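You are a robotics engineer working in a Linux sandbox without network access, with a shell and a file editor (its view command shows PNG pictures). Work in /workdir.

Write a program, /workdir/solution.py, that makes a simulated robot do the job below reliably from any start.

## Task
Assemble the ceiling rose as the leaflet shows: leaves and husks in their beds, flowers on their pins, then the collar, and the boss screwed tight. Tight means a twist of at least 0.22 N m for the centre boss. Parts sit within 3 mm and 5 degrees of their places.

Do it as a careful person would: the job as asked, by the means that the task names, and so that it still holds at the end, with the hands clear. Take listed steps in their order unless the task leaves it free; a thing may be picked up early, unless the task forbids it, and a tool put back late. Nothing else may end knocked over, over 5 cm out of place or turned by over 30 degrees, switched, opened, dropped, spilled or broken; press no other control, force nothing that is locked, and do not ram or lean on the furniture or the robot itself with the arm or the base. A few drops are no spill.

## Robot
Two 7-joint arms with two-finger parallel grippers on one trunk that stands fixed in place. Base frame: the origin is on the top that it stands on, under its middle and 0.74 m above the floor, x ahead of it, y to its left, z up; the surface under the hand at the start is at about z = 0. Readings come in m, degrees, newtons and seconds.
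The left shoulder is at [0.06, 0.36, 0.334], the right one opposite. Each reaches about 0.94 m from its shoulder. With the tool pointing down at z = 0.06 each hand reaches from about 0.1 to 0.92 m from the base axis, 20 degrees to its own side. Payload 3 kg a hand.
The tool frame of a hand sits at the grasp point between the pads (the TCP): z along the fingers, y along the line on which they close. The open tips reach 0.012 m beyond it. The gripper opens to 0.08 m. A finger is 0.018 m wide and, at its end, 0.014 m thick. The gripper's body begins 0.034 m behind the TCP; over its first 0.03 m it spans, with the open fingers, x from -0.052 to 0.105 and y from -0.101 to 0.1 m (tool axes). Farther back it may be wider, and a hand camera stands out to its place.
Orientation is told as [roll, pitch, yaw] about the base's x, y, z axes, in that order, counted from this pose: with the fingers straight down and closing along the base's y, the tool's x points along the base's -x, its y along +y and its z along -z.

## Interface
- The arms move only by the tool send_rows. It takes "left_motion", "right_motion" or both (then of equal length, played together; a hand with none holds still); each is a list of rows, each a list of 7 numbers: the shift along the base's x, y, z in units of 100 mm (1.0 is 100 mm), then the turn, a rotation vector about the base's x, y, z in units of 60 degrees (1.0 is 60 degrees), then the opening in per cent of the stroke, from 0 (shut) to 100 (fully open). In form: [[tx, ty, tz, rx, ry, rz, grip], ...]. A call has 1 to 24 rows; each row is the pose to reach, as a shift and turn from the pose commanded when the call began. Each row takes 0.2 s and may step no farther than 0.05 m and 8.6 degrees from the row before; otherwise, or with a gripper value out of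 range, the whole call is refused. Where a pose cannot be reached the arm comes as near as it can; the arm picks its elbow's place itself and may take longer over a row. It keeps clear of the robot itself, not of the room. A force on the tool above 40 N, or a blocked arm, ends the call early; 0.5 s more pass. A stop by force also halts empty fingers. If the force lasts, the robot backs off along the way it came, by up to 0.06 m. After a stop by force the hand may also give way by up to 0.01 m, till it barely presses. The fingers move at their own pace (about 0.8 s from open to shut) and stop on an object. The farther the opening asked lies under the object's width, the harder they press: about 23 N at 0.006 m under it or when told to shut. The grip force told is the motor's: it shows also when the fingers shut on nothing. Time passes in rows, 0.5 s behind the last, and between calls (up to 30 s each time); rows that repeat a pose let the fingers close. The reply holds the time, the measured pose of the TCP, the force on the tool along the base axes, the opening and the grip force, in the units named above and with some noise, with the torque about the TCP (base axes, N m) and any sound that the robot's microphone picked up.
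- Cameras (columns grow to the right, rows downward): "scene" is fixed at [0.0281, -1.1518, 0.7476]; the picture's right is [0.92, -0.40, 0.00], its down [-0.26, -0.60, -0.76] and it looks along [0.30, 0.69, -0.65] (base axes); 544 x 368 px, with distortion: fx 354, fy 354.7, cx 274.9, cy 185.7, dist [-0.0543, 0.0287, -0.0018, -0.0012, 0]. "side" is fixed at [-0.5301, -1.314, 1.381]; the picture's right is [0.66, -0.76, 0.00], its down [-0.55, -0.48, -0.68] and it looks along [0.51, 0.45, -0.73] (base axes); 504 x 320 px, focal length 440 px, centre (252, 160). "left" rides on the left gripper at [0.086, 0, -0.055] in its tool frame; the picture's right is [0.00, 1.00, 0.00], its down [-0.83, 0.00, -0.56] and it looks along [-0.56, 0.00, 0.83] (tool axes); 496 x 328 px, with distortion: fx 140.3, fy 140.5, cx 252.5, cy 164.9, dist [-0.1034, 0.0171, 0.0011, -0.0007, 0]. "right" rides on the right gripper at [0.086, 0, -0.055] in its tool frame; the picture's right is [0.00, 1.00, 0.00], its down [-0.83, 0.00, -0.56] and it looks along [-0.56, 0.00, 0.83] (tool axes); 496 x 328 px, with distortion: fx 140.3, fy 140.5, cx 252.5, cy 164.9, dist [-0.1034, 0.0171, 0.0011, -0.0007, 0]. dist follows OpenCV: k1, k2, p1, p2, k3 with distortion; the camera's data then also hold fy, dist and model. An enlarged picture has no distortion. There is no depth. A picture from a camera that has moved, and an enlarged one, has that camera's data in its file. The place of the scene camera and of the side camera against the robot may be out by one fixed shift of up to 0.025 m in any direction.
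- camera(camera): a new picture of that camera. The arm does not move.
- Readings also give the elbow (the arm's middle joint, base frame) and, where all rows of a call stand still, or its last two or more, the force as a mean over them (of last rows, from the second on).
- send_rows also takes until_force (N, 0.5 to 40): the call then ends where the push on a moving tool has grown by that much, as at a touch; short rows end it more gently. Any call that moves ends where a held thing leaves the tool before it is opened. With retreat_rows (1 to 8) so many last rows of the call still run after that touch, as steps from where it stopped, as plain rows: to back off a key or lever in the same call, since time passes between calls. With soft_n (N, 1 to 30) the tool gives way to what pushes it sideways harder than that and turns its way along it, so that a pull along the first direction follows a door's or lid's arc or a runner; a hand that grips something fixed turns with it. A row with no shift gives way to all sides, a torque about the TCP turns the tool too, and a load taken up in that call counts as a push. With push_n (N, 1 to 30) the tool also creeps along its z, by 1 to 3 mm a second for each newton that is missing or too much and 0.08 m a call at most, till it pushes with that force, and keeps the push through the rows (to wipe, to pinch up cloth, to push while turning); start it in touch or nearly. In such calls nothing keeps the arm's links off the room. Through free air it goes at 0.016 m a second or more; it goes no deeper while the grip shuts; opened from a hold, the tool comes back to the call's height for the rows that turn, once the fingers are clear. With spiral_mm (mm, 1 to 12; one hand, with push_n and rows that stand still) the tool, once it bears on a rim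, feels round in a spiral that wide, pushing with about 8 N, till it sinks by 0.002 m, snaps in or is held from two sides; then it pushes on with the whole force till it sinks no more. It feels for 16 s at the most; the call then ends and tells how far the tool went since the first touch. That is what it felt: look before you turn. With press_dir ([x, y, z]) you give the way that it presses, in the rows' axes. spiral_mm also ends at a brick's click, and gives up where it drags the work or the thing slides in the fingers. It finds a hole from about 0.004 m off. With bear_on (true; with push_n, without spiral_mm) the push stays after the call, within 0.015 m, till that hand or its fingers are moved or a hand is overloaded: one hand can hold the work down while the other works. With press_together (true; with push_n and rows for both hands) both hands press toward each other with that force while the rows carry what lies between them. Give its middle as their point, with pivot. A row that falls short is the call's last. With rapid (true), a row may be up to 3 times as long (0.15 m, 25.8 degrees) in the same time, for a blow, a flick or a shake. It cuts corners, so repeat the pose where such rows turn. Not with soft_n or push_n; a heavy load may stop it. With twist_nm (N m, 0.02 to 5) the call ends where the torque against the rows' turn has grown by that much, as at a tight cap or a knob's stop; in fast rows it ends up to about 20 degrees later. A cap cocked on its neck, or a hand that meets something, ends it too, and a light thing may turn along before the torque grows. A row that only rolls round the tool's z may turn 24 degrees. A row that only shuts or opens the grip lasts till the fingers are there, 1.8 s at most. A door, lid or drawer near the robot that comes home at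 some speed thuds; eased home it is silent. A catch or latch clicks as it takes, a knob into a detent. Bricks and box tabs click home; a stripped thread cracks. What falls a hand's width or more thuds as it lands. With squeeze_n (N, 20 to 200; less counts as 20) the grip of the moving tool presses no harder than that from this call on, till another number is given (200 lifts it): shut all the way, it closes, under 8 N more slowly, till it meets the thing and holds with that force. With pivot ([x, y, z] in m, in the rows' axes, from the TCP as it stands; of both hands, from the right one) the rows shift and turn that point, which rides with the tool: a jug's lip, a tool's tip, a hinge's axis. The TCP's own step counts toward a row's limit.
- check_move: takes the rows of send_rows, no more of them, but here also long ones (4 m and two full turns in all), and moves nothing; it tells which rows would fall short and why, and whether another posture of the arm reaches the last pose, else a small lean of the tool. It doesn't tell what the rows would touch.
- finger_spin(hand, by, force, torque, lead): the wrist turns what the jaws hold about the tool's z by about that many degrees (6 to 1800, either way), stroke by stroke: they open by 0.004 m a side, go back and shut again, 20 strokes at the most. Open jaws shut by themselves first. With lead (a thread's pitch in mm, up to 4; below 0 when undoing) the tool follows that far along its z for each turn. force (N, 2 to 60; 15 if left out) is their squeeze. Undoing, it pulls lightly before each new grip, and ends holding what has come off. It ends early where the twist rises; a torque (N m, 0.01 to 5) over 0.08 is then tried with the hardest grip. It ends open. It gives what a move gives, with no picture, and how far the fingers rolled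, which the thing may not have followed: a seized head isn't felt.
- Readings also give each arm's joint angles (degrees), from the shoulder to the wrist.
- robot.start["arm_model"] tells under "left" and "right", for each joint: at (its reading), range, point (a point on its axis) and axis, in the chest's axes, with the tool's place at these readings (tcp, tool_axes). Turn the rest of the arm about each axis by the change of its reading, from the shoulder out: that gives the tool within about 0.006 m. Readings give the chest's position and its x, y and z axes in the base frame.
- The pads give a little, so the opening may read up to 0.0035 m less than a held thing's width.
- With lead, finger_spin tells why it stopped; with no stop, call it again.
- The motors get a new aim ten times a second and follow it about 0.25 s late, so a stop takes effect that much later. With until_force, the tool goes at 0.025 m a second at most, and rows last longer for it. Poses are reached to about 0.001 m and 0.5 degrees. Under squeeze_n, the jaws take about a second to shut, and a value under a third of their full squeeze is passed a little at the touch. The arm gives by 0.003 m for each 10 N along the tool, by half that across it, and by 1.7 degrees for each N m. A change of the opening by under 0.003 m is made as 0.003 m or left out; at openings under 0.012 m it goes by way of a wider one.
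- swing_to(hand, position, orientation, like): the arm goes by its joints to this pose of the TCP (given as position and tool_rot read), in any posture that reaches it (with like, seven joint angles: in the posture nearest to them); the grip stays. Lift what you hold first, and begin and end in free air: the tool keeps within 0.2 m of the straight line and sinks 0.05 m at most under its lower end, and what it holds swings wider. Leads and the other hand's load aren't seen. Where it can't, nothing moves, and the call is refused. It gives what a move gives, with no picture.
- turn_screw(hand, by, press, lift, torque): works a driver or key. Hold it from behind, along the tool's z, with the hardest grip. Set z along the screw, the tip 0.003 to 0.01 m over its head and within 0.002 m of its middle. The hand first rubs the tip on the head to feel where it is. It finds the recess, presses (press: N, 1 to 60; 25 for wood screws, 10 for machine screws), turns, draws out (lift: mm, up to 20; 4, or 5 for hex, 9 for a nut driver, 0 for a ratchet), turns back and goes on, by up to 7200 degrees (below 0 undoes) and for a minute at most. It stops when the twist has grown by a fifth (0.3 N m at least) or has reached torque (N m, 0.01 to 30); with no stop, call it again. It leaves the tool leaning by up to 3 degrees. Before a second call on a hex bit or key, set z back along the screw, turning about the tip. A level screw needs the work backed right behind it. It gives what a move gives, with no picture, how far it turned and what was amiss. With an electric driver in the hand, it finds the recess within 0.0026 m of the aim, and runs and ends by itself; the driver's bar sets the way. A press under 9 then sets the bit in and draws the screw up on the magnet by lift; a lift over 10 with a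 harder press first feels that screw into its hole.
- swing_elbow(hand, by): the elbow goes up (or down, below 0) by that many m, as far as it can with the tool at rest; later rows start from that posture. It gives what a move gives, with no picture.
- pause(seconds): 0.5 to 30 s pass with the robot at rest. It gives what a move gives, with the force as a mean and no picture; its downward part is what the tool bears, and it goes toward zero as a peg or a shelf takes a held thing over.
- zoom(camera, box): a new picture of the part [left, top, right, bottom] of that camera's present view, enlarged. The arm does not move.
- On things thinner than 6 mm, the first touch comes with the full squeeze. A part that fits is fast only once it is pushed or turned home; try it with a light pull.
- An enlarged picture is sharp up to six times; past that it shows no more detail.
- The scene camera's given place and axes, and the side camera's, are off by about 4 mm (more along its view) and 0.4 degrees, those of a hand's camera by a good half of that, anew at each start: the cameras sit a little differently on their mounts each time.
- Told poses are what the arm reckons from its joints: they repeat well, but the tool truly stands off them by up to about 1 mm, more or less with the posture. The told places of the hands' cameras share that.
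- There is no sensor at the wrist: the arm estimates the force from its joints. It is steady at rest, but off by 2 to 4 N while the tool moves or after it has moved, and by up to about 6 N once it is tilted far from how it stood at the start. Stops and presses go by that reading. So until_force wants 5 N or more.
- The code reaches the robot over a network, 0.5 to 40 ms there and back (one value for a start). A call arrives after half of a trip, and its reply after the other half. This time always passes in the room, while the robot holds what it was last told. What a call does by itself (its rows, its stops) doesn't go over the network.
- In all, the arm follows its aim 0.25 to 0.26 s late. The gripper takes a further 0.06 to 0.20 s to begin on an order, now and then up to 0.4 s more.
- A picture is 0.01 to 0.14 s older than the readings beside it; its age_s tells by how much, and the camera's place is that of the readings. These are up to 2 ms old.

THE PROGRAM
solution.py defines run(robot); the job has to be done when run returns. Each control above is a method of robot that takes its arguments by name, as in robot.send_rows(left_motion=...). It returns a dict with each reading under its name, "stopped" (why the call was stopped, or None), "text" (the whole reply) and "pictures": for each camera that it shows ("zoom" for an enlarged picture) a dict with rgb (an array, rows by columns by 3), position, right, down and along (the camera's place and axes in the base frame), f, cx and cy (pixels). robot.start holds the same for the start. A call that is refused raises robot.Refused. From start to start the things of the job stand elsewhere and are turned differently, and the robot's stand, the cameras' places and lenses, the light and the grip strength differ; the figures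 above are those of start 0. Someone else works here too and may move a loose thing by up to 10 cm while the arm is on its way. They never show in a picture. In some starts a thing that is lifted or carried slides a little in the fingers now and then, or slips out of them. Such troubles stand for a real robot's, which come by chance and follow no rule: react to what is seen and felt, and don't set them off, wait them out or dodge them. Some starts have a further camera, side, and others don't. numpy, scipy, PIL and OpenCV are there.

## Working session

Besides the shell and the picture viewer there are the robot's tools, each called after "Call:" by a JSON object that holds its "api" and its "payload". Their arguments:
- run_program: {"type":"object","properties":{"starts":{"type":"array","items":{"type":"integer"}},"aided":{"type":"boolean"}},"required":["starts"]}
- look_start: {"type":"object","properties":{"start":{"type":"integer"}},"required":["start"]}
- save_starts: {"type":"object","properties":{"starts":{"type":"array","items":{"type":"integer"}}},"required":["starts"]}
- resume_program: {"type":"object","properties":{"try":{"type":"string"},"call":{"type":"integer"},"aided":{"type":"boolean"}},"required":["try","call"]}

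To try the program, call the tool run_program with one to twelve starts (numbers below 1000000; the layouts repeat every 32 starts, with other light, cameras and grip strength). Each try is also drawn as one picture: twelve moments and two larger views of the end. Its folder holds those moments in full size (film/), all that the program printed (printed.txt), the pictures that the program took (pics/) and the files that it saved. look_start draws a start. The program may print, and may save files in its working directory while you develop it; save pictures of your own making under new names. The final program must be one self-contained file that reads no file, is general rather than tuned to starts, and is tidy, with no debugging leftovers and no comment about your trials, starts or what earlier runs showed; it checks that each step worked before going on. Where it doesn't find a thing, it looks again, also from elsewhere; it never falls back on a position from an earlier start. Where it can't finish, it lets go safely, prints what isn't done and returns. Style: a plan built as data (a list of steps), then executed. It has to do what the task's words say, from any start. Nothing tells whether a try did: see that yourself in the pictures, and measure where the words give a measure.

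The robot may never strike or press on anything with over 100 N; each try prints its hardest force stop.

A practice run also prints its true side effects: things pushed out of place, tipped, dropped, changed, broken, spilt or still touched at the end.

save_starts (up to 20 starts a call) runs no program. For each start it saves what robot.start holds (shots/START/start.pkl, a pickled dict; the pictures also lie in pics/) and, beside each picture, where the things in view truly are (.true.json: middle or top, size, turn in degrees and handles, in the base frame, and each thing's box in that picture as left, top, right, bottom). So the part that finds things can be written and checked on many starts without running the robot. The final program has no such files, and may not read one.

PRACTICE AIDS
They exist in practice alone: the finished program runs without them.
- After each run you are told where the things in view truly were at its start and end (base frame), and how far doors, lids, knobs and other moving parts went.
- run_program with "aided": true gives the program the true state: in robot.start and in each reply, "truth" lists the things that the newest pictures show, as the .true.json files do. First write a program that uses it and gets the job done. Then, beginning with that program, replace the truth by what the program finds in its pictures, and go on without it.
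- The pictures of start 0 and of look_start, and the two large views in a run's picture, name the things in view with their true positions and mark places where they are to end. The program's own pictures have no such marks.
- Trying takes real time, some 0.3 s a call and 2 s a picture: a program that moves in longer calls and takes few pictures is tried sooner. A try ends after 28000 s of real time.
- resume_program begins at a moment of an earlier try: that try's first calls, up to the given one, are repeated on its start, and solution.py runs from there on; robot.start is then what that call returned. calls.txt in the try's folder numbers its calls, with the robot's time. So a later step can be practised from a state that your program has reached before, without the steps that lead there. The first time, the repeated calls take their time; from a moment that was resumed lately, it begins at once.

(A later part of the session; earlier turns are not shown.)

```bash
cd /workdir/dev; cat src/60_arm.py src/70_plan.py
```

```text
# ------------------------------------------------------------------ the arms

PARKED = np.array([10, -55, 0, 125, 0, 110, -45])
TOUCH = 8       # N
TIGHT = 0.35    # N m: what the boss needs, with a margin for the error of the reading


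def ball_gap(balls, others):
    gaps = length(balls[..., :, None, :3] - others[..., None, :, :3]) - balls[..., 3:] - others[..., None, :, 3]
    return gaps.min(axis=(-1, -2))


class Arm:
    """One arm with its hand and its camera."""

    def __init__(self, robot, side, readings):
        self.robot, self.side, self.readings = robot, side, readings
        self.other = SIDES[1 - SIDES.index(side)]
        self.opening = FULL_OPENING
        self.mount = np.zeros(6)    # the camera's true pose, as a step from the told one
        self.load = None            # the part in the hand, with its pose in the tool's frame

    def read(self, name):
        return np.array(self.readings[f"{self.side}_{name}"], float)

    @property
    def pose(self):
        turn = Rotation.from_euler("xyz", self.read("tool_rot"), degrees=True)
        return frame(self.read("position"), turn.as_matrix() @ POINTING_DOWN)

    def call(self, control, **arguments):
        reply = getattr(self.robot, control)(**arguments)
        self.readings.update(reply)
        if self.load and (self.read("finger_gap") < 6 * MM or "left the tool" in str(reply["stopped"])):
            part, self.load = self.held(), None
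            raise Lost(part, "has slipped out of the fingers")
        return reply

    def held(self):
        """The load where it is now."""
        return Part(self.load.kind, self.pose @ self.load.pose)

    def rows(self, way, stride=0.025):
        start = self.pose
        poses = [start]
        for pose in way:
            step = step_between(poses[-1], pose)
            count = int(max(length(step[:3]) * MM / stride, length(step[3:]) / 8)) + 1
            poses += between(poses[-1], pose, np.arange(1, count + 1) / count)
        if len(poses) > 24 and stride < 0.04:
            return self.rows(way, stride * 1.2)
        rows = [np.r_[(pose[:3, 3] - start[:3, 3]) * 10,
                      Rotation.from_matrix(pose[:3, :3] @ start[:3, :3].T).as_rotvec(degrees=True) / 60,
                      100 * self.opening / FULL_OPENING].tolist() for pose in poses[1:] + poses[-1:]]
        return {f"{self.side}_motion": rows}

    def can_glide(self, *way):
        return "short" not in self.robot.check_move(**self.rows(way))["text"]

    def glide(self, *way, stride=0.025, **options):
        """Move straight through some poses; tell whether nothing stopped the hand."""
        return self.call("send_rows", **self.rows(way, stride), **options)["stopped"] is None

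    def set_fingers(self, opening):
        self.opening = min(opening, FULL_OPENING)
        self.glide()

    def spin(self, degrees):
        """Turn the boss between the fingers. Tells what stopped it."""
        return str(self.call("finger_spin", hand=self.side, by=degrees, force=20, torque=TIGHT,
                             lead=float(np.copysign(THREAD_PITCH, degrees)))["stopped"])

    def swing(self, joints):
        pose = link_poses(self.side, joints)[6]
        angles = Rotation.from_matrix(pose[:3, :3] @ POINTING_DOWN).as_euler("xyz", degrees=True)
        try:
            reply = self.call("swing_to", hand=self.side, position=pose[:3, 3].tolist(),
                              orientation=angles.tolist(), like=np.asarray(joints, float).tolist())
        except self.robot.Refused:
            return False
        if reply["stopped"]:
            raise Setback(f"the {self.side} arm was stopped on its way: {reply['stopped']}")
        return True

    def room(self, joints, solids, other_joints=PARKED):
        """The gaps that postures leave between the arm and the scene, and to the rest of the robot."""
        poses = link_poses(self.side, joints)
        links = arm_balls(poses, range(2, 7))
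        outer = np.concatenate([links, carry_balls(poses[6], HAND_BALLS)], axis=-2)
        column = arm_balls(poses, range(2))[..., :9, :]
        other = link_poses(self.other, other_joints)
        other = np.concatenate([arm_balls(other), carry_balls(other[6], np.r_[HAND_BALLS[:16], [(0, 0, 0, 0.05)]])])
        return clearance(links + (0, 0, 0, 0.01), solids), np.min([
            clearance(outer, ROBOT_STAND), ball_gap(outer[..., 11:36, :], column) - 0.012,
            ball_gap(outer[..., :36, :], other) - 0.045], axis=0)

    def way_is_free(self, goal, solids, wary):
        """Whether the straight way of the joints to a posture keeps clear of everything.

        Where an end of the way is tight, a wary way has to gain room from there on.
        """
        start = self.read("joint angles")
        span = abs(goal - start).max()
        path = np.linspace(start, goal, int(span / 2.5) + 3)
        hand = np.concatenate([HAND_BALLS, finger_balls(self.read("finger_gap"))])
        tools = link_poses(self.side, path)[6]
        gaps = [*self.room(path, solids, self.readings[f"{self.other}_joint angles"]),
                clearance(carry_balls(tools, hand), solids + ROBOT_STAND)]
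        if self.load:
            gaps.append(clearance(carry_balls(tools, self.load.skin()), solids + ROBOT_STAND))
        gaps = np.min(gaps, axis=0)
        gain = np.linspace(0, span, len(path)) * 0.6 * MM * wary
        return np.all(gaps > np.minimum(np.minimum(gaps[0] + gain, gaps[-1] + gain[::-1]), AMPLE) - 4 * MM)

    def way_out(self, joints):
        """Postures that lead from a given one up into free air."""
        pose = link_poses(self.side, joints)[6]
        outward = (pose[:3, 3] - SHOULDER[self.side]) * (1, 1, 0)
        stops = [joints]
        for height in (0.04, 0.1, 0.2):
            shift = unit(outward) * np.clip(0.42 - length(outward), -height, height) + (0, 0, height)
            higher, reached = follow(self.side, stops[-1:], frame(shift) @ pose)
            if reached[0] and joint_room(higher[0]) > 1:
                stops.append(higher[0])
        bearing = np.clip(heading(outward) * JOINT_SIGN[self.side][0], -70, 50)
        return stops + [np.array([bearing, -25, 0, 128, 0, 77, joints[6]])]

    def travel(self, goal, solids):
        """Go to a posture, as directly as is safe."""
        stops = self.way_out(goal) + self.way_out(self.read("joint angles"))[:0:-1]
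        while stops:
            for wary, index in product((True, False), range(len(stops))):
                if self.way_is_free(stops[index], solids, wary) and self.swing(stops[index]):
                    stops = stops[:index]
                    break
            else:
                raise Setback(f"the {self.side} arm finds no free way")

    def picture(self, points):
        """An enlarged picture that just holds some points, as far as the camera sees them."""
        lens = self.robot.start["pictures"][self.side]
        seen = carry(inverse(self.pose @ CAMERA), points)
        flat = np.clip(seen[:, :2] / np.maximum(seen[:, 2:], 0.01), (-1.6, -1.2), (1.6, 0.75))
        k1, k2 = lens.get("dist", (0, 0))[:2]
        square = (flat ** 2).sum(axis=1, keepdims=True)
        pixels = flat * (1 + k1 * square + k2 * square ** 2) * lens["f"] + (lens["cx"], lens["cy"])
        whole = np.array(lens["rgb"].shape[1::-1], float)
        size = whole * np.clip((np.ptp(pixels, axis=0) / whole).max(), 1 / 6, 0.9)
        corner = np.clip((pixels.min(axis=0) + pixels.max(axis=0) - size) / 2, 0, whole - size)
        reply = self.robot.zoom(camera=self.side, box=np.r_[corner, corner + size].tolist())
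        view = View(reply["pictures"]["zoom"], self.mount)
        finger = FINGER + (0, self.read("finger_gap") / 2, 0)
        view.hidden = view.cover(carry(self.pose, points) for points in (finger, finger * (1, -1, 1), PALM))
        return view


# ------------------------------------------------------- choosing how to grasp

PITCHES = (0, 10, -10, 20, -20, 30, -30, 42, 52, 60)    # leans of the hand that raise its camera
HOVER = 0.105
EASY = 14    # the cost up to which a move is made without a search for a better one


@dataclass
class Grasp:
    pose: np.ndarray       # of the tool, in the frame of the held part
    width: float
    cost: float
    onset: np.ndarray      # of the tool, in the part's frame before the fingers close
    span: float            # the least opening there


@dataclass
class Reach:
    """How an arm comes down to a pose of its tool."""
    way: list             # poses, from the hover down
    opening: float
    joints: np.ndarray    # at the hover
    cost: float


@dataclass
class Move:
    arm: Arm
    part: Part
    grasp: Grasp
    goal: np.ndarray
    pick: Reach
    cost: float


def hand_pose(turn, pitch, tips, setback=0):
    """The tool's pose with its pads over the origin and their lowest corners at some height (mm)."""
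    axes = rot(2, turn) @ rot(1, pitch) @ POINTING_DOWN
    pad = rot(2, turn) @ (setback, 0, tips + 9 * abs(axes[2]).sum())
    return frame((pad - 2.5 * axes[:, 2]) * MM, axes)


def neat_grasps(kind):
    """Grasps that take a part as it lies."""
    for (x, turn, setback, width, tips, cost), pitch in product(kind.grips, PITCHES):
        pose = frame((x * MM, 0, 0)) @ hand_pose(turn, pitch, tips, setback * np.sign(pitch))
        yield Grasp(pose, width * MM, cost + abs(pitch) / 12, pose, width * MM)


def rough_grasps(kind):
    """Grasps for tight corners, in which the closing fingers shift and turn the part."""
    turns = range(-45, 46, 15) if kind.repeats == 1 else (-10, 0, 10)
    for grasp, shift, turn in product(neat_grasps(kind), range(-24, 25, 6), turns):
        pivot = frame(grasp.pose[:3, 3])
        onset = spun(pivot, turn) @ inverse(pivot) @ grasp.pose @ frame((0, shift * MM, 0))
        foot = carry(inverse(onset), kind.surface[1])
        span = 2 * abs(foot[length(foot[:, ::2]) < 0.04, 1]).max()
        if span < FULL_OPENING - 6 * MM:
            yield Grasp(grasp.pose, grasp.width, grasp.cost + abs(shift) / 6 + abs(turn) / 10, onset, span)


def way_down(pose, kind):
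    hover = frame(pose[:3, 2] * (-0.06, -0.06, 0)) @ raised(pose, HOVER)
    return [hover, raised(pose, kind.entry * MM), pose]


def alike(pose, kind):
    """All poses in which a part looks the same as in the given one."""
    return [spun(pose, turn * 360 / kind.repeats) for turn in range(kind.repeats)]


class Planner:
    """Finds ways to handle one part in the scene as it stands."""

    def __init__(self, scene, part, mishaps):
        self.kind, self.solids, self.mishaps = part.kind, scene.solids(without=part), mishaps
        self.plate, self.known = scene.plate, {}

    def finger_room(self, pose, width):
        """The best opening around a part, and the gap that the hand then leaves."""
        way = way_down(pose, self.kind)
        poses = np.array(between(*way[:2], (0, 0.5)) + between(*way[1:], (0, 0.5, 1)))
        openings = np.minimum(width + np.array([20, 12, 6]) * MM, FULL_OPENING)
        fingers = np.array([carry_balls(poses, finger_balls(opening)) for opening in openings])
        gaps = np.minimum(clearance(fingers, self.solids), clearance(fingers, ROBOT_STAND) + 4 * MM).min(axis=1)
        best = np.argmax(np.minimum(gaps, 3 * MM) + 0.03 * openings)
        return openings[best], min(4 * gaps[best], clearance(carry_balls(poses, HAND_BALLS), self.solids).min())

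    def reach(self, arm, pose, width):
        key = (arm.side, width, *np.round(pose[:3].ravel() + 1e-5, 3))
            self.known[key] = self.work_out(arm, pose, width)

    def work_out(self, arm, pose, width):
        joints = postures(arm.side, pose)
        if not len(joints):
            return None
        opening, gap = self.finger_room(pose, width)
        if gap < 2 * MM:
            return None
        joints = joints[np.argsort(strain(joints))[:36:3]]
        way = way_down(pose, self.kind)
        path, reached = [], True
        for stop in way[::-1]:
            joints, arrived = follow(arm.side, joints, stop)
            reached &= arrived & (joint_room(joints) > 1)
            path.append(joints)
        gaps, own_gaps = np.min(arm.room(np.array(path), self.solids), axis=1)
        gaps = np.minimum(gaps, gap)
        costs = (strain(np.array(path)).max(axis=0) + 10 * MM / np.maximum(gaps, MM)
                 + np.maximum(18 - own_gaps / MM, 0) / 2)
        costs[~reached | (gaps < MM) | (own_gaps < 0)] = np.inf
        for side, other in self.mishaps:
            costs += (side == arm.side) * 12 / (1 + (length(step_between(pose, other)) / 15) ** 2)
        best = costs.argmin()
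        return Reach(way, opening, joints[best], costs[best]) if np.isfinite(costs[best]) else None

    def move(self, arms, part, goals, grasps=None):
        """The best way for one arm to take a part and set it down in one of some poses."""
        best = None
        for grasp, arm in product(self.roomy(part, neat_grasps(self.kind)) if grasps is None else grasps, arms):
            if best and best.cost < grasp.cost + 5:
                break
            pick = self.reach(arm, part.pose @ grasp.onset, grasp.span)
            for goal in goals if pick else ():
                put = self.reach(arm, goal @ grasp.pose, grasp.width)
                if put:
                    cost = grasp.cost + pick.cost + put.cost + abs(put.joints - pick.joints).max() / 200
                    if not best or cost < best.cost:
                        best = Move(arm, part, grasp, goal, pick, cost)
        return best

    def roomy(self, part, grasps):
        """Those grasps of a part that leave room for the hand, the handiest first."""
        grasps = sorted(grasps, key=lambda grasp: grasp.cost)
        hands = carry_balls([part.pose @ grasp.onset for grasp in grasps], HAND_BALLS)
        return [grasp for grasp, gap in zip(grasps, clearance(hands, self.solids + ROBOT_STAND)) if gap > 2 * MM]

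    def best_reach(self, arm, poses, width):
        reaches = [self.reach(arm, pose, width) for pose in poses]
        return min(filter(None, reaches), key=lambda reach: reach.cost, default=None)

    def free_spots(self):
        """Poses on the table with room all round, the handiest first."""
        spots = block(range(200, 601, 40), range(-560, 481, 40), (0,)) + (0, self.plate[1, 3], 0)
        radius = length(self.kind.surface[..., :2]).max() + 0.025
        balls = np.c_[spots + (0, 0, 0.02), np.full(len(spots), radius)]
        gaps = clearance(balls[:, None], self.solids[1:] + ROBOT_STAND)
        costs = length(spots - (0.4, 0.4 * self.plate[1, 3], 0)) - 5 * gaps
        return [[frame(spots[index], rot(2, turn)) for turn in range(0, 360, 30)]
                for index in np.argsort(costs) if gaps[index] > 0][:12:3]

    def relay(self, arms, part, goals, grasps):
        """A move to a spot on the table from which the part can be brought to one of the goals."""
        grasps = list(islice((grasp for grasp in self.roomy(part, grasps)
                              if any(self.reach(arm, part.pose @ grasp.onset, grasp.span) for arm in arms)), 20))
        found = []
        for poses in self.free_spots():
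            while poses and not (found and found[-1].cost < EASY):
                move = self.move(arms, part, poses, grasps)
                if not move:
                    break
                onward = self.move(arms, Part(self.kind, move.goal), goals)
                if onward:
                    move.cost = max(move.cost, onward.cost)
                    found.append(move)
                poses = [pose for pose in poses if pose is not move.goal]
            if found:
                return min(found, key=lambda move: move.cost)
        return None

    def way_aside(self, arms, arm, width, goals):
        """How an arm sets its load down on the table, if possible within reach of the goals."""
        fallback = None
        for poses in self.free_spots():
            reaches = [self.reach(arm, pose @ inverse(arm.load.pose), width) for pose in poses]
            for reach in sorted(filter(None, reaches), key=lambda reach: reach.cost):
                if self.move(arms, Part(self.kind, reach.way[-1] @ arm.load.pose), goals):
                    return reach
                fallback = fallback or reach
        return fallback


# Where a camera looks at the plate from: bearing, distance, height, and the hand's turn from the bearing.
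CAMERA_STATIONS = [(270, 0.1, 0.22, 180), (315, 0.17, 0.26, 270), (0, 0.08, 0.42, 180), (45, 0.17, 0.26, 90),
                   (90, 0.1, 0.22, 180), (90, 0.17, 0.26, 270), (270, 0.17, 0.26, 90), (180, 0.1, 0.22, 180),
                   (45, 0.11, 0.25, 180), (135, 0.12, 0.36, 180), (315, 0.11, 0.25, 180), (90, 0.2, 0.3, 90)]


def viewpoint(arm, eye, target, turns, solids):
    """The posture that puts an arm's camera at eye with a free sight of target, or None."""
    aim = Rotation.align_vectors([unit(np.subtract(target, eye))], [(0, 0, -1)])[0].as_matrix()
    found = []
    for turn in turns:
        axes = aim @ rot(2, turn) @ rot(1, 20) @ POINTING_DOWN
        pose = frame(eye - axes @ CAMERA[:3, 3], axes)
        hand = carry_balls(pose, np.concatenate([HAND_BALLS, finger_balls(FULL_OPENING)]))
        if clearance(hand, solids + ROBOT_STAND) >= AMPLE:
            found += list(postures(arm.side, pose))
    found = np.array(sorted(found, key=strain)[:60:3]).reshape(-1, 7)
    found = found[np.min(arm.room(found, solids), axis=0) > 0.02] if len(found) else found
    return found[0] if len(found) and strain(found[0]) < 7 else None
```

```bash
cd /workdir/dev; cat src/80_job.py src/90_run.py
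```

```text
# ------------------------------------------------------------------- the work

def nearest(poses, pose):
    """The one of some poses that is turned most like the given one."""
    return min(poses, key=lambda other: length(step_between(pose, other)[3:]))


class Job:
    """The steps of the job. Each checks its own result and raises Setback if that is wrong."""

    def __init__(self, robot):
        readings = dict(robot.start)
        self.arms = [Arm(robot, side, readings) for side in SIDES]
        self.scene = Scene()
        self.mishaps = []    # arms and tool poses that have gone wrong
        self.surveys = 0

    # Moving and looking

    def go(self, arm, joints):
        solids = self.scene.solids()
        for other in self.arms:
            if other is not arm and abs(other.read("joint angles") - PARKED).max() > 10:
                other.travel(PARKED, solids)
        arm.travel(joints, solids)

    def hover(self, arm, reach):
        try:
            self.go(arm, reach.joints)
        except Setback:
            self.mishaps.append((arm.side, reach.way[-1]))
            raise
        arm.opening = 0 if arm.load else FULL_OPENING
        arm.glide(reach.way[0])

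    def look_from(self, eye, target, points, turns=(0, 180), arms=None):
        """A view of some points from the given eye, or None if no camera gets there."""
        solids = self.scene.solids()
        for arm in arms or sorted(self.arms, key=lambda arm: length(SHOULDER[arm.side] - eye)):
            joints = viewpoint(arm, np.array(eye), target, turns, solids)
            if joints is not None:
                try:
                    self.go(arm, joints)
                except Setback:
                    continue
                arm.set_fingers(0 if arm.load else FULL_OPENING)
                return arm.picture(points)
        return None

    def note_parts(self, view):
        """Bring the list of loose parts up to date with a view."""
        scene = self.scene
        for part in find_parts(view.without([carry(scene.plate, PLATE_DISC), carry(scene.leaflet, BACKDROP[0])])):
            if scene.in_work_area(part.pose):
                scene.add(part)

    def note_part(self, arm, part):
        """The part as the hand that hovers over it sees it."""
        spot = part.pose[:3, 3]
        view = arm.picture(ring(100, 0) + spot)
        self.scene.forget(part)
        self.note_parts(view)
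        pose = find_again(view, part)
        if pose is None:
            self.look_around(spot)
            raise Setback(f"a {part.kind.name} is not where it was")
        return self.scene.add(Part(part.kind, pose))

    def note_plate(self, view):
        plate = find_plate(view, self.scene.plate, 3, 0, self.scene.fittings())
        if plate is None:
            self.locate_plate()
            raise Setback("the plate is not where it was")
        self.scene.plate = plate

    def note_load(self, arm):
        """Measure how the part lies in the hand. Tells whether that worked."""
        view = arm.picture(carry(arm.held().pose, np.concatenate(arm.load.kind.bulk) * 1.2))
        pose = find_in_hand(view, arm.pose, arm.load, arm.read("finger_gap"))
        if pose is not None:
            arm.load.pose = pose
        return pose is not None

    # Taking stock

    def lift_hands(self):
        for arm in self.arms:
            if not arm.glide(raised(arm.pose, max(0.4 - arm.pose[2, 3], 0))):
                raise Setback(f"the {arm.side} hand does not rise")

    def locate_plate(self):
        for y in (-0.15, 0.25, -0.5):
            view = self.look_from((0.33, y, 0.5), (0.33, y, 0), block((100, 560), (-520, 520), (0,)) + (0, y, 0))
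            middle = spot_plate(view) if view else None
            if middle is None:
                continue
            view = self.look_from(middle + (0, -np.copysign(0.15, middle[1]), 0.36), middle,
                                  ring(170, FLOOR) + middle, turns=range(0, 360, 90))
            axes = np.eye(3) if self.scene.plate is None else self.scene.plate[:3, :3]
            plate = find_plate(view, frame(middle, axes), 12, 30, self.scene.fittings()) if view else None
            if plate is not None:
                self.scene.plate = plate
                return
        raise Setback("the backplate is not to be seen")

    def locate_leaflet(self):
        middle = self.scene.plate[:3, 3]
        for y in (0, 0.1, -0.1):
            view = self.look_from(middle + (0.1, y, 0.48), middle + (0.2, 0, 0),
                                  block((100, 350), (-300, 300), (0, 100)) + middle)
            self.scene.leaflet = find_leaflet(view, self.scene.plate) if view else None
            if self.scene.leaflet is not None:
                return
        raise Setback("the leaflet is not to be seen")

    def check_camera(self, side):
        """Find how a hand's camera sits on its mount, from views of the plate from several sides."""
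        arm, plate = self.arms[SIDES.index(side)], self.scene.plate
        views = []
        for bearing, distance, height, turn in CAMERA_STATIONS:
            eye = plate[:3, 3] + rot(2, bearing) @ (distance, 0, height)
            target = plate[:3, 3] if turn == 180 else eye * (1, 1, 0)
            view = self.look_from(eye, target, carry(plate, ring(145, FLOOR)), [bearing + turn], [arm])
            if view:
                views.append(view)
            if len(views) == 6:
                break
        arm.mount, self.scene.plate = true_mount(views, plate)

    def survey(self):
        """Look over the table on both sides of the plate, each time from other places."""
        middle = self.scene.plate[:3, 3] + rot(2, 130 * self.surveys) @ (0.06 * bool(self.surveys), 0, 0)
        self.surveys += 1
        for row, y in enumerate((-0.45, -0.15, 0.15, 0.45)):
            for eye, x in ((-0.05, -0.15), (0.1, 0.18))[::(-1) ** row]:
                self.look_over(middle + (x, y, 0), middle + (eye, y, 0.5))

    def look_over(self, spot, eye):
        view = self.look_from(eye, spot, block((-240, 240), (-250, 250), (0,)) + spot)
        if view:
            self.note_parts(view)

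    def look_around(self, spot):
        self.look_over(spot * (1, 1, 0), (np.clip(spot[0], 0.28, 0.45), spot[1], 0.45))

    # Handling the parts

    def choose(self, place):
        """The next thing to do toward filling a place: a move there, or to a better spot on the table."""
        scene, goals = self.scene, alike(self.scene.plate @ place.offset, place.kind)
        parts = sorted((part for part in scene.loose if part.kind is place.kind),
                       key=lambda part: apart(part.pose, goals[0]))
        planners, found = [(part, Planner(scene, part, self.mishaps)) for part in parts], []
        for part, planner in planners:
            found += filter(None, [planner.move(self.arms, part, goals)])
            if found and found[-1].cost < EASY:
                return found[-1]
        best = min(found, key=lambda move: move.cost, default=None)
        for grasps, (part, planner) in product((neat_grasps, rough_grasps), planners):
            relay = planner.relay(self.arms, part, goals, grasps(place.kind))
            if relay and not (best and best.cost < relay.cost + 4):
                best = relay
            if best and best.cost < EASY + 6:
                break
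        if not best:
            self.survey()
            raise Setback(f"no {place.kind.name} was to be had")
        return best

    def lower(self, arm, pose, kind):
        """Come down to a pose from its hover, ever slower. Tells whether nothing was in the way."""
        hover, entry, _ = way_down(pose, kind)
        if not arm.can_glide(hover, entry, pose):
            self.mishaps.append((arm.side, pose))
            raise Setback(f"the {arm.side} arm does not reach down there")
        return (arm.glide(hover, *between(hover, entry, [0.6]), stride=0.012)
                and arm.glide(entry, stride=0.005, until_force=TOUCH)
                and arm.glide(pose, stride=0.0025, until_force=TOUCH))

    def rise(self, arm, kind):
        arm.glide(*way_down(arm.pose, kind)[1::-1], stride=0.012)

    def pick(self, move):
        arm, grasp, kind = move.arm, move.grasp, move.part.kind
        self.hover(arm, move.pick)
        part = self.note_part(arm, move.part)
        pose = nearest([pose @ grasp.onset for pose in alike(part.pose, kind)], arm.pose)
        opening, gap = Planner(self.scene, part, self.mishaps).finger_room(pose, grasp.span)
        if gap < MM or length(step_between(arm.pose, pose)[3:]) > 16:
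            raise Setback(f"a {kind.name} has to be taken another way")
        arm.set_fingers(opening)
        if self.lower(arm, pose, kind):
            arm.set_fingers(0)
            if abs(arm.read("finger_gap") - grasp.width) < 6 * MM:
                arm.load = Part(kind, inverse(arm.pose) @ pose @ inverse(grasp.pose))
                self.scene.forget(part)
                self.rise(arm, kind)
                return
        arm.set_fingers(opening)
        self.rise(arm, kind)
        self.mishaps.append((arm.side, pose))
        raise Setback(f"the fingers did not get hold of a {kind.name}")

    def let_go(self, arm, opening):
        """Release the load and rise from it. Gives the part as it should now lie."""
        part, arm.load = self.scene.add(arm.held()), None
        arm.set_fingers(min(opening, arm.read("finger_gap") + 9 * MM))
        self.rise(arm, part.kind)
        arm.set_fingers(FULL_OPENING)
        return part

    def misfit(self, part, place):
        """The step from its place to a part."""
        return step_between(nearest(alike(self.scene.plate @ place.offset, place.kind), part.pose), part.pose)

    def insert(self, arm, place):
        """Lower the load from the hover into its place. Tells whether it has gone in."""
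        kind = place.kind
        goal = nearest(alike(self.scene.plate @ place.offset, kind), arm.held().pose)
        self.lower(arm, raised(goal, -0.3 * MM) @ inverse(arm.load.pose), kind)
        if kind.repeats > 1 and 4 < self.misfit(arm.held(), place)[2] < kind.entry:
            arm.glide(push_n=TOUCH, spiral_mm=3, press_dir=[0, 0, -1])
        self.note_load(arm)
        misfit = self.misfit(arm.held(), place)
        if misfit[2] > 3:
            return False
        if abs(misfit[5]) > 1.2 and kind in (FLOWER, COLLAR):
            arm.glide(spun(arm.held().pose, -misfit[5]) @ inverse(arm.load.pose), until_force=TOUCH)
        return True

    def seat(self, arm, place):
        """Bring the load to its place and let go there; or keep it, if it does not go in."""
        for _ in range(3):
            goals = alike(self.scene.plate @ place.offset, place.kind)
            reach = Planner(self.scene, arm.load, self.mishaps).best_reach(
                arm, [goal @ inverse(arm.load.pose) for goal in goals], arm.read("finger_gap") + MM)
            if not reach or reach.cost > 2 * EASY:
                return
            self.hover(arm, reach)
            self.note_plate(arm.picture(carry(goals[0], ring(85, 0))).without(arm.held().bulk()))
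            if not self.note_load(arm):
                return
            if self.insert(arm, place):
                self.scene.forget(self.let_go(arm, reach.opening))
                self.scene.filled.append(place)
                self.check_place(place, arm.picture(carry(goals[0], ring(85, 0))))
                return
            self.rise(arm, place.kind)
        self.mishaps.append((arm.side, reach.way[-1]))

    def seen_in(self, place, view):
        """The part that a view shows in or about a place, or None."""
        due = self.scene.due(place)
        others = [self.scene.due(other) for other in self.scene.filled]
        nearer = [points for other in others for points in other.bulk()
                  if length(points.mean(axis=0) - view.pose[:3, 3]) < length(due.middle() - view.pose[:3, 3]) - 0.015]
        pose = find_again(view.without(nearer), due)
        return None if pose is None else Part(place.kind, pose)

    def sits_right(self, part, place):
        misfit = self.misfit(part, place)
        return length(misfit[:2]) < 2.5 and (abs(misfit[5]) < 3.5 or place.kind is BOSS)

    def views_of(self, spot, radius):
        """Close views of a spot from one side after another."""
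        for bearing in (90, 270, 180, 0):
            eye = spot + rot(2, bearing) @ (0.05, 0, 0.15 + radius * MM)
            view = self.look_from(eye, spot, ring(radius, 0) + spot, range(0, 360, 45))
            if view:
                yield view

    def check_place(self, place, view):
        """Make sure that a place holds its part, if need be with further views."""
        found = None
        for view in chain([view], islice(self.views_of(self.scene.due(place).pose[:3, 3], 85), 2)):
            self.note_plate(view)
            found = self.seen_in(place, view) or found
            if found and self.sits_right(found, place):
                return
        self.scene.filled.remove(place)
        if not found:
            raise Lost(self.scene.due(place), "is not in its place")
        self.scene.add(found)
        raise Setback(f"a {place.kind.name} does not sit right")

    def inspect(self, places):
        """Make sure that all of some places still hold their parts."""
        for place in places:
            self.fit_part(place)
        view = next(self.views_of(self.scene.plate[:3, 3], PLATE_RADIUS + 10), None)
        if not view:
            raise Setback("no camera gets over the plate")
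        for place in places:
            self.check_place(place, view)

    def set_aside(self, arm, goals=()):
        """Put the load on a free spot of the table, if possible one from which it can reach a goal."""
        load = arm.load
        reach = Planner(self.scene, load, self.mishaps).way_aside(self.arms, arm, arm.read("finger_gap") + MM, goals)
        if not reach:
            raise Setback(f"there is no room to put a {load.kind.name} down")
        goal = reach.way[-1] @ load.pose
        self.hover(arm, reach)
        self.note_load(arm)
        self.lower(arm, goal @ inverse(load.pose), load.kind)
        self.let_go(arm, reach.opening).pose = goal

    def fit_part(self, place):
        for _ in range(4):
            if place in self.scene.filled:
                return
            arm, relay = next((arm for arm in self.arms if arm.load), None), False
            if not arm:
                move = self.choose(place)
                self.pick(move)
                arm, relay = move.arm, move.goal[2, 3] < MM
            if not relay:
                self.seat(arm, place)
            if arm.load:
                self.set_aside(arm, alike(self.scene.plate @ place.offset, place.kind))
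        raise Setback(f"the {place.kind.name} does not go into its place")

    def screw_boss(self, place):
        """Run the boss down its thread and tighten it."""
        self.fit_part(place)
        boss = self.scene.due(place)
        planner = Planner(replace(self.scene, filled=self.scene.filled[:-1]), boss, self.mishaps)
        grips = [pose @ hand_pose(0, 0, 9) for pose in alike(boss.pose, BOSS)]
        reaches = {arm: planner.best_reach(arm, grips, 37 * MM) for arm in self.arms}
        arm = min(filter(reaches.get, self.arms), key=lambda arm: reaches[arm].cost, default=None)
        if not arm:
            raise Setback("no hand reaches the boss from above")
        self.hover(arm, reaches[arm])
        self.note_plate(arm.picture(carry(boss.pose, ring(85, 0))))
        grip = self.scene.due(place).pose @ inverse(boss.pose) @ reaches[arm].way[-1]
        arm.set_fingers(reaches[arm].opening)
        tight = self.lower(arm, grip, BOSS) and any("twist" in arm.spin(1800) for _ in range(5))
        self.rise(arm, BOSS)
        arm.set_fingers(FULL_OPENING)
        view = arm.picture(carry(boss.pose, ring(85, 0)))
        self.note_plate(view)
        height = boss_height(view, self.scene.plate)
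        if height is None:
            self.check_place(place, view)
            raise Setback("the boss's height is not to be seen")
        place.offset[2, 3] = height * MM
        if not tight or height > COLLAR_TOP + 3:
            self.mishaps.append((arm.side, grip))
            raise Setback("the boss is not tight on the collar")

    def clear_hands(self):
        for arm in self.arms:
            if arm.load:
                self.set_aside(arm)
        self.go(self.arms[0], PARKED)


# ------------------------------------------------------------------- the plan

@dataclass
class Step:
    title: str
    action: object
    details: tuple = ()
    tries: int = 3


def make_plan():
    def place(kind, bearing, radius, height, turn):
        return Place(kind, frame(rot(2, bearing) @ (radius, 0, height) * MM, rot(2, turn)))

    places = ([place(LEAF, sector, 82, SEAT, sector) for sector in SECTORS]
              + [place(HUSK, sector + 30, 79, SEAT, sector + 30) for sector in SECTORS]
              + [place(FLOWER, sector + 30, PIN_RADIUS, SEAT, 0) for sector in SECTORS])
    collar, boss = place(COLLAR, 0, 0, HUB_TOP + 0.5, 0), place(BOSS, 0, 0, THREAD_START, 0)
    return [Step("lift the hands", Job.lift_hands),
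            Step("find the backplate", Job.locate_plate),
            Step("find the leaflet", Job.locate_leaflet),
            *[Step(f"check the {side} camera", Job.check_camera, (side,)) for side in SIDES],
            Step("measure the leaflet", Job.locate_leaflet),
            Step("find the parts", Job.survey),
            *[Step(f"fit {place.kind.name} {count % 6 + 1}", Job.fit_part, (place,), tries=8)
              for count, place in enumerate(places)],
            Step("check leaves, husks and flowers", Job.inspect, (places,), tries=6),
            Step("fit the collar", Job.fit_part, (collar,), tries=8),
            Step("set the boss on the stud", Job.fit_part, (boss,), tries=8),
            Step("screw the boss tight", Job.screw_boss, (boss,)),
            Step("check the whole rose", Job.inspect, (places + [collar, boss],))]


def carry_out(job, step):
    lost = None
    for _ in range(step.tries):
        try:
            if lost:
                job.look_around(lost.pose[:3, 3])
                lost = None
            step.action(job, *step.details)
            return True
        except (Setback, Lost) as setback:
            print(f"{step.title}: {setback}")
            lost = getattr(setback, "part", None)
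    return False


def run(robot):
    job, plan = Job(robot), make_plan()
    while plan and carry_out(job, plan[0]):
        plan.pop(0)
    carry_out(job, Step("clear the hands", Job.clear_hands))
    if plan:
        print("Not done: " + "; ".join(step.title for step in plan))
```

```bash
cd /workdir/dev; cat rec.py exp9.py mock.py smoke.py mkres.py ed.py dv.py show.py plantest.py
```

```text
# ---- development recorder
import pickle,sys,time,traceback
LOG=[];TR=[];_S={}
np.set_printoptions(suppress=True,precision=1,linewidth=200)
def tr(*a): TR.append(f"{_S['job'].arms[0].readings['time_s']:.0f}s #{_S.get('n',0)} "+' '.join(str(x) for x in a))
def _wrap(cls,name,after=None,before=None):
    f=getattr(cls,name)
    def g(self,*a,**k):
        b=before(self,*a,**k) if before else None
        r=f(self,*a,**k)
        if after: after(self,r,b,*a,**k)
        return r
    setattr(cls,name,g)
def _state():
    sc=_S['job'].scene
    return dict(mounts={a.side:a.mount for a in _S['job'].arms},plate=sc.plate,leaflet=sc.leaflet,loose=[(p.kind.name,p.pose) for p in sc.loose],filled=[(p.kind.name,p.offset) for p in sc.filled])
class _Rob:
    def __init__(s,r): s._r=r;s.start=r.start;s.Refused=r.Refused
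    def __getattr__(s,n):
        def f(**k):
            _S['n']=_S.get('n',0)+1
            try: r=getattr(s._r,n)(**k)
            except s.Refused as e: tr('REFUSED',n,str(e)[:150],np.array(k.get('like',[])));raise
            if n=='zoom': _S['pic']=r['pictures']['zoom'];_S['truth']=r.get('truth')
            x=[l for l in r['text'].split('\n') if not l.startswith(('left_','right_','left joints','right joints','chest','time','every row','stops so far','stopped in'))]
            if n!='zoom' and (x or r.get('stopped')): tr(n,str(r.get('stopped'))[:95],x)
            return r
        return f
def _pic(arm,v,b,*a,**k):
    fr=sys._getframe(2);tag=fr.f_code.co_name+'<'+fr.f_back.f_code.co_name
    LOG.append(dict(tag=tag,side=arm.side,pic=_S['pic'],mount=arm.mount,hidden=np.packbits(v.hidden),tool=arm.pose,gap=float(arm.read('finger_gap')),load=arm.load and (arm.load.kind.name,arm.load.pose),points=a[0],truth=_S['truth'],n=_S['n'],q={s:arm.readings[s+'_joint angles'] for s in SIDES},**_state()))
_wrap(Arm,'picture',_pic)
_wrap(Job,'__init__',lambda s,*a:_S.update(job=s))
_wrap(Job,'check_camera',lambda s,r,b,side:tr('mount',side,s.arms[SIDES.index(side)].mount.round(2).tolist(),s.scene.plate[:2,3]/MM,round(heading(s.scene.plate[:,0]),2)))
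_wrap(Job,'survey',lambda s,*a:tr('survey',[sum(p.kind is k for p in s.scene.loose) for k in KINDS]))
_wrap(Job,'choose',lambda s,m,*a:tr('==',m.part.kind.name,m.arm.side,m.part.pose[:2,3]/MM,'->',m.goal[:3,3]/MM,'pitch',round(np.degrees(np.arcsin(m.grasp.pose[2,0]))),'ROUGH'*(m.grasp.onset is not m.grasp.pose),'cost',round(m.cost,1)))
_wrap(Job,'note_load',lambda s,r,b,arm,*a,**k:tr(f' load p{len(LOG)-1}',r,step_between(np.eye(4),arm.load.pose@inverse(b)),'gap',arm.read('finger_gap')/MM),lambda s,arm,*a,**k:arm.load.pose)
_wrap(Job,'note_plate',lambda s,r,b,*a:tr(f' plate p{len(LOG)-1}',step_between(b,s.scene.plate)[[0,1,2,5]]),lambda s,*a:s.scene.plate)
_wrap(Job,'lower',lambda s,r,b,arm,pose,*a:tr(' lower',r,(arm.pose[:3,3]-pose[:3,3])/MM,'F',arm.read('force')-b),lambda s,arm,*a:arm.read('force'))
_wrap(Arm,'set_fingers',lambda s,r,b,o:o==0 and tr(' shut',s.read('finger_gap')/MM,s.read('gripper_force')))
_wrap(Job,'seen_in',lambda s,r,b,pl,v:tr(f' SEATED {pl.kind.name} p{len(LOG)-1}',r and s.misfit(r,pl)[[0,1,5]],'' if r and s.sits_right(r,pl) else 'WRONG'))
_wrap(Job,'note_part',lambda s,r,b,arm,p:tr(f' part p{len(LOG)-1}',step_between(p.pose,r.pose)[[0,1,5]]))
_run=run;_print=print
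def print(*a): tr('PRINT',*a);_print(*a)
def run(robot):
    try:
        _run(_Rob(robot))
        if 'extra' in globals(): extra(_S['job'])
    except Exception: tr('CRASH',traceback.format_exc());_print('CRASH',traceback.format_exc()[-150:])
    finally:
        tr('cpu',round(time.process_time()));pickle.dump(LOG,open('log.pkl','wb'));open('trace.txt','w').write('\n'.join(TR)+'\n')
def _run(robot):
    job=Job(robot);bad=0
    for st in make_plan():
        st.tries=min(st.tries,5)
        if not carry_out(job,st): print('FAILED',st.title);bad+=1
        if bad>2: break
    job.clear_hands()
# mock.py SEED RUN... : the job's logic on a kinematic stand-in for the robot, with an oracle for the pictures
import prod,time,traceback
from plantest import *
class Refused(Exception): pass
class Mock:
    Refused=Refused
    def __init__(s,sc,rng,drop=0):
        s.sc=sc;s.rng=rng;s.drop=drop;s.q={'left':np.array([31.2,25.1,4.8,90.6,-2.3,64.5,36.6]),'right':np.array([-18.4,-20.3,0.5,138.7,0.2,61.5,-18.])}
        s.gap={k:.08 for k in SIDES};s.held={k:None for k in SIDES};s.t=0;s.n=0;s.notes=[]
        s.start=s.reply();s.start['pictures']={k:dict(f=140.3,cx=252,cy=165,rgb=np.zeros((328,496,3),np.uint8)) for k in SIDES}
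    def pose(s,k): return link_poses(k,s.q[k])[6]
    def reply(s,stopped=None):
        r=dict(stopped=stopped,text='',time_s=s.t);s.n+=1
        for k in SIDES:
            P=s.pose(k);r.update({k+'_position':P[:3,3],k+'_tool_rot':Rotation.from_matrix(P[:3,:3]@POINTING_DOWN).as_euler('xyz',degrees=True),k+'_finger_gap':s.gap[k],k+'_joint angles':s.q[k],k+'_force':np.zeros(3),k+'_gripper_force':0})
        return r
    def rest(s,p):
        on=apart(p.pose,s.sc.plate)
        return 0 if on>.156 else .0215 if on>.01 else .0415 if p.kind is COLLAR else .0765
    def settle(s,p):
        p.pose=frame((*p.pose[:2,3],min(s.rest(p),max(p.pose[2,3],0)+.002) if p.kind is BOSS else s.rest(p)),rot(2,heading(p.pose[:,0])))
    def moved(s,k,what):
        P=s.pose(k)
        if s.held[k]:
            p,off=s.held[k];p.pose=P@off
            if p.pose[2,3]>.05 and s.rng.random()<s.drop and apart(p.pose,s.sc.plate)>.21 and all(apart(p.pose,o.pose)>.06 for o in s.sc.loose if o is not p) and p.pose[0,3]<.48:
                s.held[k]=None;s.gap[k]=0;s.settle(p);return 'the held thing left the tool'
    def hit(s,k,Q,what):
        so=s.sc.solids(without=s.held[k] and s.held[k][0])+ROBOT_STAND;L=link_poses(k,np.array(Q))
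        g=clearance(np.concatenate([arm_balls(L,range(2,7)),carry_balls(L[6],np.r_[HAND_BALLS,finger_balls(s.gap[k])])],axis=1),so).min()
        if g<-.0015: s.notes.append(f'HIT {what} {k} {g/MM:.0f} at {(L[6][-1,:3,3]/MM).round()}')
    def check_move(s,**k): return dict(text='ok')
    def send_rows(s,left_motion=None,right_motion=None,**o):
        k='left' if left_motion else 'right';R=np.array(left_motion or right_motion);P=s.pose(k);Q=[]
        d=np.diff(np.r_[np.zeros((1,7)),R],axis=0)
        assert len(R)<=24 and length(d[:,:3]).max()<=.5 and length(d[:,3:6]).max()*60<=8.6 and 0<=R[-1,6]<=100,R
        for r in R:
            T=frame(P[:3,3]+r[:3]/10,Rotation.from_rotvec(r[3:6]*60,degrees=True).as_matrix()@P[:3,:3]);s.q[k]=follow(k,[s.q[k]],T)[0][0];Q.append(s.q[k]);s.t+=.2
            if joint_room(s.q[k])<-3: s.notes.append('LIMIT')
            st=s.moved(k,'rows')
            if st: return s.reply(st)
        s.hit(k,Q,'rows');g=R[-1,6]*.0008;P=s.pose(k);s.t+=.5
        if s.held[k] and g>s.gap[k]: s.settle(s.held[k][0]);s.held[k]=None
        if g==0 and not s.held[k] and s.gap[k]>0:
            for p in s.sc.loose:
                if length(p.middle()-P[:3,3])<.038:
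                    pv=frame(carry(p.pose,(p.kind.grips[0][0]*MM,0,0)));a=(heading(P[:,1])-heading(p.pose[:,1])+45)%90-45 if p.kind.repeats==1 else 0
                    p.pose=spun(pv,a)@inverse(pv)@p.pose;y=carry(inverse(P)@p.pose,p.kind.bulk[-1 if p.kind is COLLAR else 0])[:,1]
                    p.pose=frame(-P[:3,1]*(y.max()+y.min())/2)@p.pose;s.gap[k]=np.ptp(y)-.001;s.held[k]=(p,inverse(P)@p.pose);break
        if not s.held[k]: s.gap[k]=g
        return s.reply()
    def swing_to(s,hand,like,**o):
        Q=np.linspace(s.q[hand],like,20);s.t+=3;s.hit(hand,Q,'swing')
        for q in Q:
            s.q[hand]=q;st=s.moved(hand,'swing')
            if st: return s.reply(st)
        return s.reply()
    def finger_spin(s,hand,**o):
        b=[p for p in s.sc.loose if p.kind is BOSS][0];b.pose[2,3]=.0675;s.gap[hand]=.055;return s.reply('the twist at the wrist rose to the torque asked for')
    def zoom(s,camera,box):
        C=s.pose(camera)@CAMERA;z=62/(box[2]-box[0])
        return dict(text='',pictures=dict(zoom=dict(position=C[:3,3],right=C[:3,0],down=C[:3,1],along=C[:3,2],f=140.3*z,cx=(252-box[0])*z,cy=(165-box[1])*z,rgb=np.zeros((41,62,3),np.uint8))))
def trial(run_,seed):
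    rng=np.random.default_rng(seed);sc=real(run_);R=Mock(sc,rng,.01*(seed>0));noisy=lambda P:nudged(P,np.r_[rng.normal(0,.3,2),0,0,0,rng.normal(0,.1)])
    sees=lambda v,p:sample(v.hidden,v.project(p.middle()),1)<.5
    prod.spot_plate=lambda v:sc.plate[:3,3].copy();prod.find_plate=lambda *a,**k:noisy(sc.plate);prod.find_leaflet=lambda *a:sc.leaflet
    prod.true_mount=lambda v,p:(np.zeros(6),p) if len(v)>=3 else 1/0
    prod.find_parts=lambda v,*a,**k:[Part(p.kind,noisy(p.pose)) for p in sc.loose if sees(v,p) and p.pose[2,3]<.002]
    prod.find_again=lambda v,q,*a,**k:next((noisy(p.pose) for p in sc.loose if p.kind is q.kind and apart(p.pose,q.pose)<.008),None)
    prod.find_in_hand=lambda v,tool,ld,gap:nearest(alike([h for h in R.held.values() if h][0][1],ld.kind),ld.pose)
    prod.boss_height=lambda v,p:[p for p in sc.loose if p.kind is BOSS][0].pose[2,3]/MM
    prod.print=lambda *a:R.notes.append(' '.join(map(str,a))[:90]);t=time.time()
    try: prod.run(R)
    except Exception: R.notes.append(traceback.format_exc()[-700:])
    print(run_,f'{R.t:.0f}s sim {R.n} calls {time.time()-t:.0f}s cpu',list(dict.fromkeys(R.notes)),flush=True)
if __name__=='__main__':
    for r in sys.argv[2:]: trial(r,int(sys.argv[1]))
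# runs the built solution.py on the mock
import sys,os;sys.path.insert(0,'/workdir/dev');os.chdir('/tmp')
import mock,prod
exec(compile(open('/workdir/solution.py').read(),'solution.py','exec'),prod.__dict__)
import plantest,dv
for m in (mock,plantest,dv):
    for k in ('LEAF','HUSK','FLOWER','COLLAR','BOSS','KINDS','Part','Scene'): setattr(m,k,getattr(prod,k))
dv.KIND.update({k.name:k for k in prod.KINDS})
mock.trial('014_start15',1)
# mkres.py RUN LOGINDEX : writes res.py, which restores the job's state of that picture
from dv import *
import base64
L=load(sys.argv[1]);i=int(sys.argv[2]);e=L[i]
st={k:e[k] for k in ('plate','leaflet','loose','filled','load','side')}
st['mounts']={x['side']:x['mount'] for x in L}
if 'mounts' in e: st['mounts']=e['mounts']
open('res.py','w').write(f'''
import base64
_ST=pickle.loads(base64.b64decode({base64.b64encode(pickle.dumps(st))!r}))
def restore(robot):
    robot.start['pictures']={{c:robot._r.camera(camera=c)['pictures'][c] for c in SIDES}}
    job=Job(robot);K={{k.name:k for k in KINDS}};s=_ST
    job.scene=Scene(s['plate'],s['leaflet'],[Part(K[k],p) for k,p in s['loose']],[Place(K[k],p) for k,p in s['filled']])
    for a in job.arms:
        a.mount=s['mounts'][a.side];a.opening=float(a.read('finger_gap'))
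        if s['load'] and a.side==s['side']: a.load=Part(K[s['load'][0]],s['load'][1]);a.opening=0
    return job
''')
print('call',e['n'],e['tag'])
def sub(f,*pairs):
    p='/workdir/dev/'+(f if f.endswith('.py') else 'src/'+f+'.py');s=open(p).read()
    for a,b in zip(pairs[::2],pairs[1::2]):
        if isinstance(a,tuple):
            i=s.index(a[0]);j=s.index(a[1],i+1) if a[1] else len(s);s=s[:i]+b+s[j:]
        else:
            assert s.count(a)==1,(s.count(a),a);s=s.replace(a,b)
    open(p,'w').write(s)
from prod import *
import pickle
from lg import mont
def load(run): return pickle.load(open(f'/workdir/runs/{run}/log.pkl','rb'))
def mkview(e,mount=np.zeros(6)):
    T=e[2];return View(dict(position=T[:3,3],right=T[:3,0],down=T[:3,1],along=T[:3,2],f=e[3],cx=e[4][0],cy=e[4][1],rgb=e[5]),mount)
def grey(a,lo,hi): return np.repeat(np.clip((a-lo)/(hi-lo)*255,0,255).astype(np.uint8)[...,None],3,2)
def dots(im,px,col=(0,255,0)):
    for u,v in np.round(px).astype(int):
        if 0<=u<im.shape[1] and 0<=v<im.shape[0]: im[v,u]=col
    return im
KIND={k.name:k for k in KINDS}
def rv(e):
    v=View(e['pic'],e['mount']);v.hidden=np.unpackbits(e['hidden'])[:v.shape[0]*v.shape[1]].reshape(v.shape);v.rgb=(255*(e['pic']['rgb']/255.)**.75).astype(np.uint8);return v
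def scene_of(e): return Scene(e['plate'],e['leaflet'],[Part(KIND[k],p) for k,p in e['loose']],[Place(KIND[k],p) for k,p in e['filled']])
def overlay(v,model,pose,reach=.8,col=(0,255,0)):
    dots(v.rgb,in_sight(v,model,pose)[1],(255,0,0));dots(v.rgb,trace(v,model,pose,reach)[1],col);return v.rgb
rvg=rv
def _rvg(e):
    v=rv(e);sc=scene_of(e)
    if sc.plate is not None: v.gold=v.cover([carry(sc.plate,drum(PLATE_RADIUS-3,FLOOR))])>v.cover(sc.on_plate()[2:])
    return v
# show.py RUN idx... : recorded pictures with the state after each drawn in
from dv import *
ims=[];lab=[]
for a in sys.argv[1:]:
    if '_' in a: run=a;L=load(a);continue
    i=int(a);e=L[i];v=rv(e);n=L[min(i+1,len(L)-1)]
    if e['tag'].startswith('note_load'):
        ld=Part(KIND[e['load'][0]],e['load'][1]);p=find_in_hand(v,e['tool'],ld,e['gap'])
        overlay(v,partial(part_edges,ld.kind),e['tool']@(ld.pose if p is None else p))
    elif e['tag'].startswith('seat'):
        overlay(v,partial(plate_edges,scene_of(e).fittings()),n['plate'])
    ims.append(v.rgb);lab.append(f"{run}:{i} {e['tag']} #{e['n']}")
mont(ims,3,'a',lab)
import os,time
from dv import *
def places(): return [s.details[0] for s in make_plan() if s.action is Job.fit_part]
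KN={'long plaster leaf':LEAF,'small plaster husk':HUSK,'plaster flower':FLOWER}
def real(run):
    if run.isdigit():
        os.chdir('/workdir');from l2 import things
        T=things(int(run));sc=Scene();P=lambda t:frame((*t['centre'][:2],0),rot(2,t['yaw']))
        sc.plate=P([t for t in T if 'backplate' in t['name']][0]);sc.loose=[Part(KN[t['name']],P(t)) for t in T if t['name'] in KN]
        sc.leaflet=frame((.522,sc.plate[1,3]+.04,0));return sc
    f=f'/workdir/runs/{run}/scene.pkl'
    if not os.path.exists(f):
        L=[e for e in load(run) if 'look_over' in e['tag']][:8];job=Job.__new__(Job);job.scene=sc=scene_of(L[0])
        for e in L: job.note_parts(rv(e))
        pickle.dump(dict(plate=sc.plate,leaflet=sc.leaflet,loose=[(p.kind.name,p.pose) for p in sc.loose],filled=[]),open(f,'wb'))
    return scene_of(pickle.load(open(f,'rb')))
pitch=lambda p:f'{np.degrees(np.arcsin(p[2,0])):.0f}'
def mkjob(sc):
    job=Job.__new__(Job);job.scene=sc;job.arms=[Arm(None,s,{}) for s in SIDES];job.mishaps=[];job.survey=lambda:0;return job
def simulate(sc):
    out=[];job=mkjob(sc)
    for pl in places():
        for _ in range(6):
            t=time.time()
            try: m=job.choose(pl)
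            except Setback:
                ps=[p for p in sc.loose if p.kind is pl.kind];out+=['NO '+pl.kind.name+str([(p.pose[:2,3]/MM).astype(int) for p in ps])]*bool(ps);ps and sc.forget(ps[0]);break
            p=m.part;at=f'{p.kind.name[0]}{(p.pose[:2,3]/MM).astype(int)}{m.arm.side[0]}';t=f'({time.time()-t:.0f}s)'
            if m.goal[2,3]<MM: p.pose=m.goal;out+=[f"R{at}{pitch(m.grasp.pose)}{step_between(m.grasp.pose,m.grasp.onset).round() if m.grasp.onset is not m.grasp.pose else ''}:{m.cost:.0f}"+t]
            else:
                sc.forget(p);out+=[f"{at}{pitch(m.grasp.pose)}:{m.cost:.0f}"+t]*int(m.cost>12);break
        sc.filled.append(pl)
    return ' '.join(out)
if __name__=='__main__':
  for s in sys.argv[1:]:
    t=time.time();sc=real(s);print(s,[sum(p.kind is k for p in sc.loose) for k in KINDS],((sc.leaflet-sc.plate)[:2,3]/MM).round(),simulate(sc),f'{time.time()-t:.0f}s',flush=True)
```

```bash
cd /workdir/runs; for s in 39 40 44 48 50 57 59 61; do echo "== $s"; grep -c REFUSED 017_start$s/trace.txt; grep REFUSED 017_start$s/trace.txt | cut -c1-260 | sort | uniq -c | sort -rn | head -3; done; ls 017_start50
```

```text
== 39
6
      1 468s #316 REFUSED swing_to it found no way there; nothing moved [ -35.7   -3.2    2.8  157.5 -158.1  -28.2 -112.5]
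      1 468s #315 REFUSED swing_to it found no way there; nothing moved [ -35.7   -3.2    2.8  157.5 -158.1  -28.2 -112.5]
      1 467s #313 REFUSED swing_to it found no way there; nothing moved [ -35.7   -3.2    2.8  157.5 -158.1  -28.2 -112.5]
== 40
10
      1 172s #124 REFUSED swing_to it found no way there; nothing moved [ -16.   -25.     0.   128.     0.    77.  -199.3]
      1 172s #123 REFUSED swing_to it found no way there; nothing moved [ -16.   -25.     0.   128.     0.    77.  -199.3]
      1 172s #122 REFUSED swing_to it found no way there; nothing moved [ -16.   -25.     0.   128.     0.    77.  -199.3]
== 44
24
      1 245s #184 REFUSED swing_to it found no way there; nothing moved [  77.9  -17.   -38.2  156.3  155.6  -29.3 -152.3]
      1 245s #183 REFUSED swing_to it found no way there; nothing moved [  72.3  -15.9  -30.4  165.2  152.   -20.8 -145.2]
      1 245s #182 REFUSED swing_to it found no way there; nothing moved [  77.9  -17.   -38.2  156.3  155.6  -29.3 -152.3]
== 48
0
== 50
188
      1 230s #347 REFUSED swing_to it found no way there; nothing moved [ 50. -25.   0. 128.   0.  77. -75.]
      1 230s #346 REFUSED swing_to it found no way there; nothing moved [ 46.4 -25.    0.  128.    0.   77.   38.4]
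      1 230s #345 REFUSED swing_to it found no way there; nothing moved [ 35.8 -17.3   7.4 137.    9.5  68.1  38.6]
== 57
0
== 59
0
== 61
16
      1 576s #382 REFUSED swing_to it found no way there; nothing moved [  -2.8   -2.9   -3.8  157.  -159.1  -28.4 -115.2]
      1 576s #381 REFUSED swing_to it found no way there; nothing moved [  -2.8   -2.9   -3.8  157.  -159.1  -28.4 -115.2]
      1 575s #379 REFUSED swing_to it found no way there; nothing moved [  -2.8   -2.9   -3.8  157.  -159.1  -28.4 -115.2]
calls.txt
film
film.png
log.pkl
pics
printed.txt
solution.py
trace.txt
```

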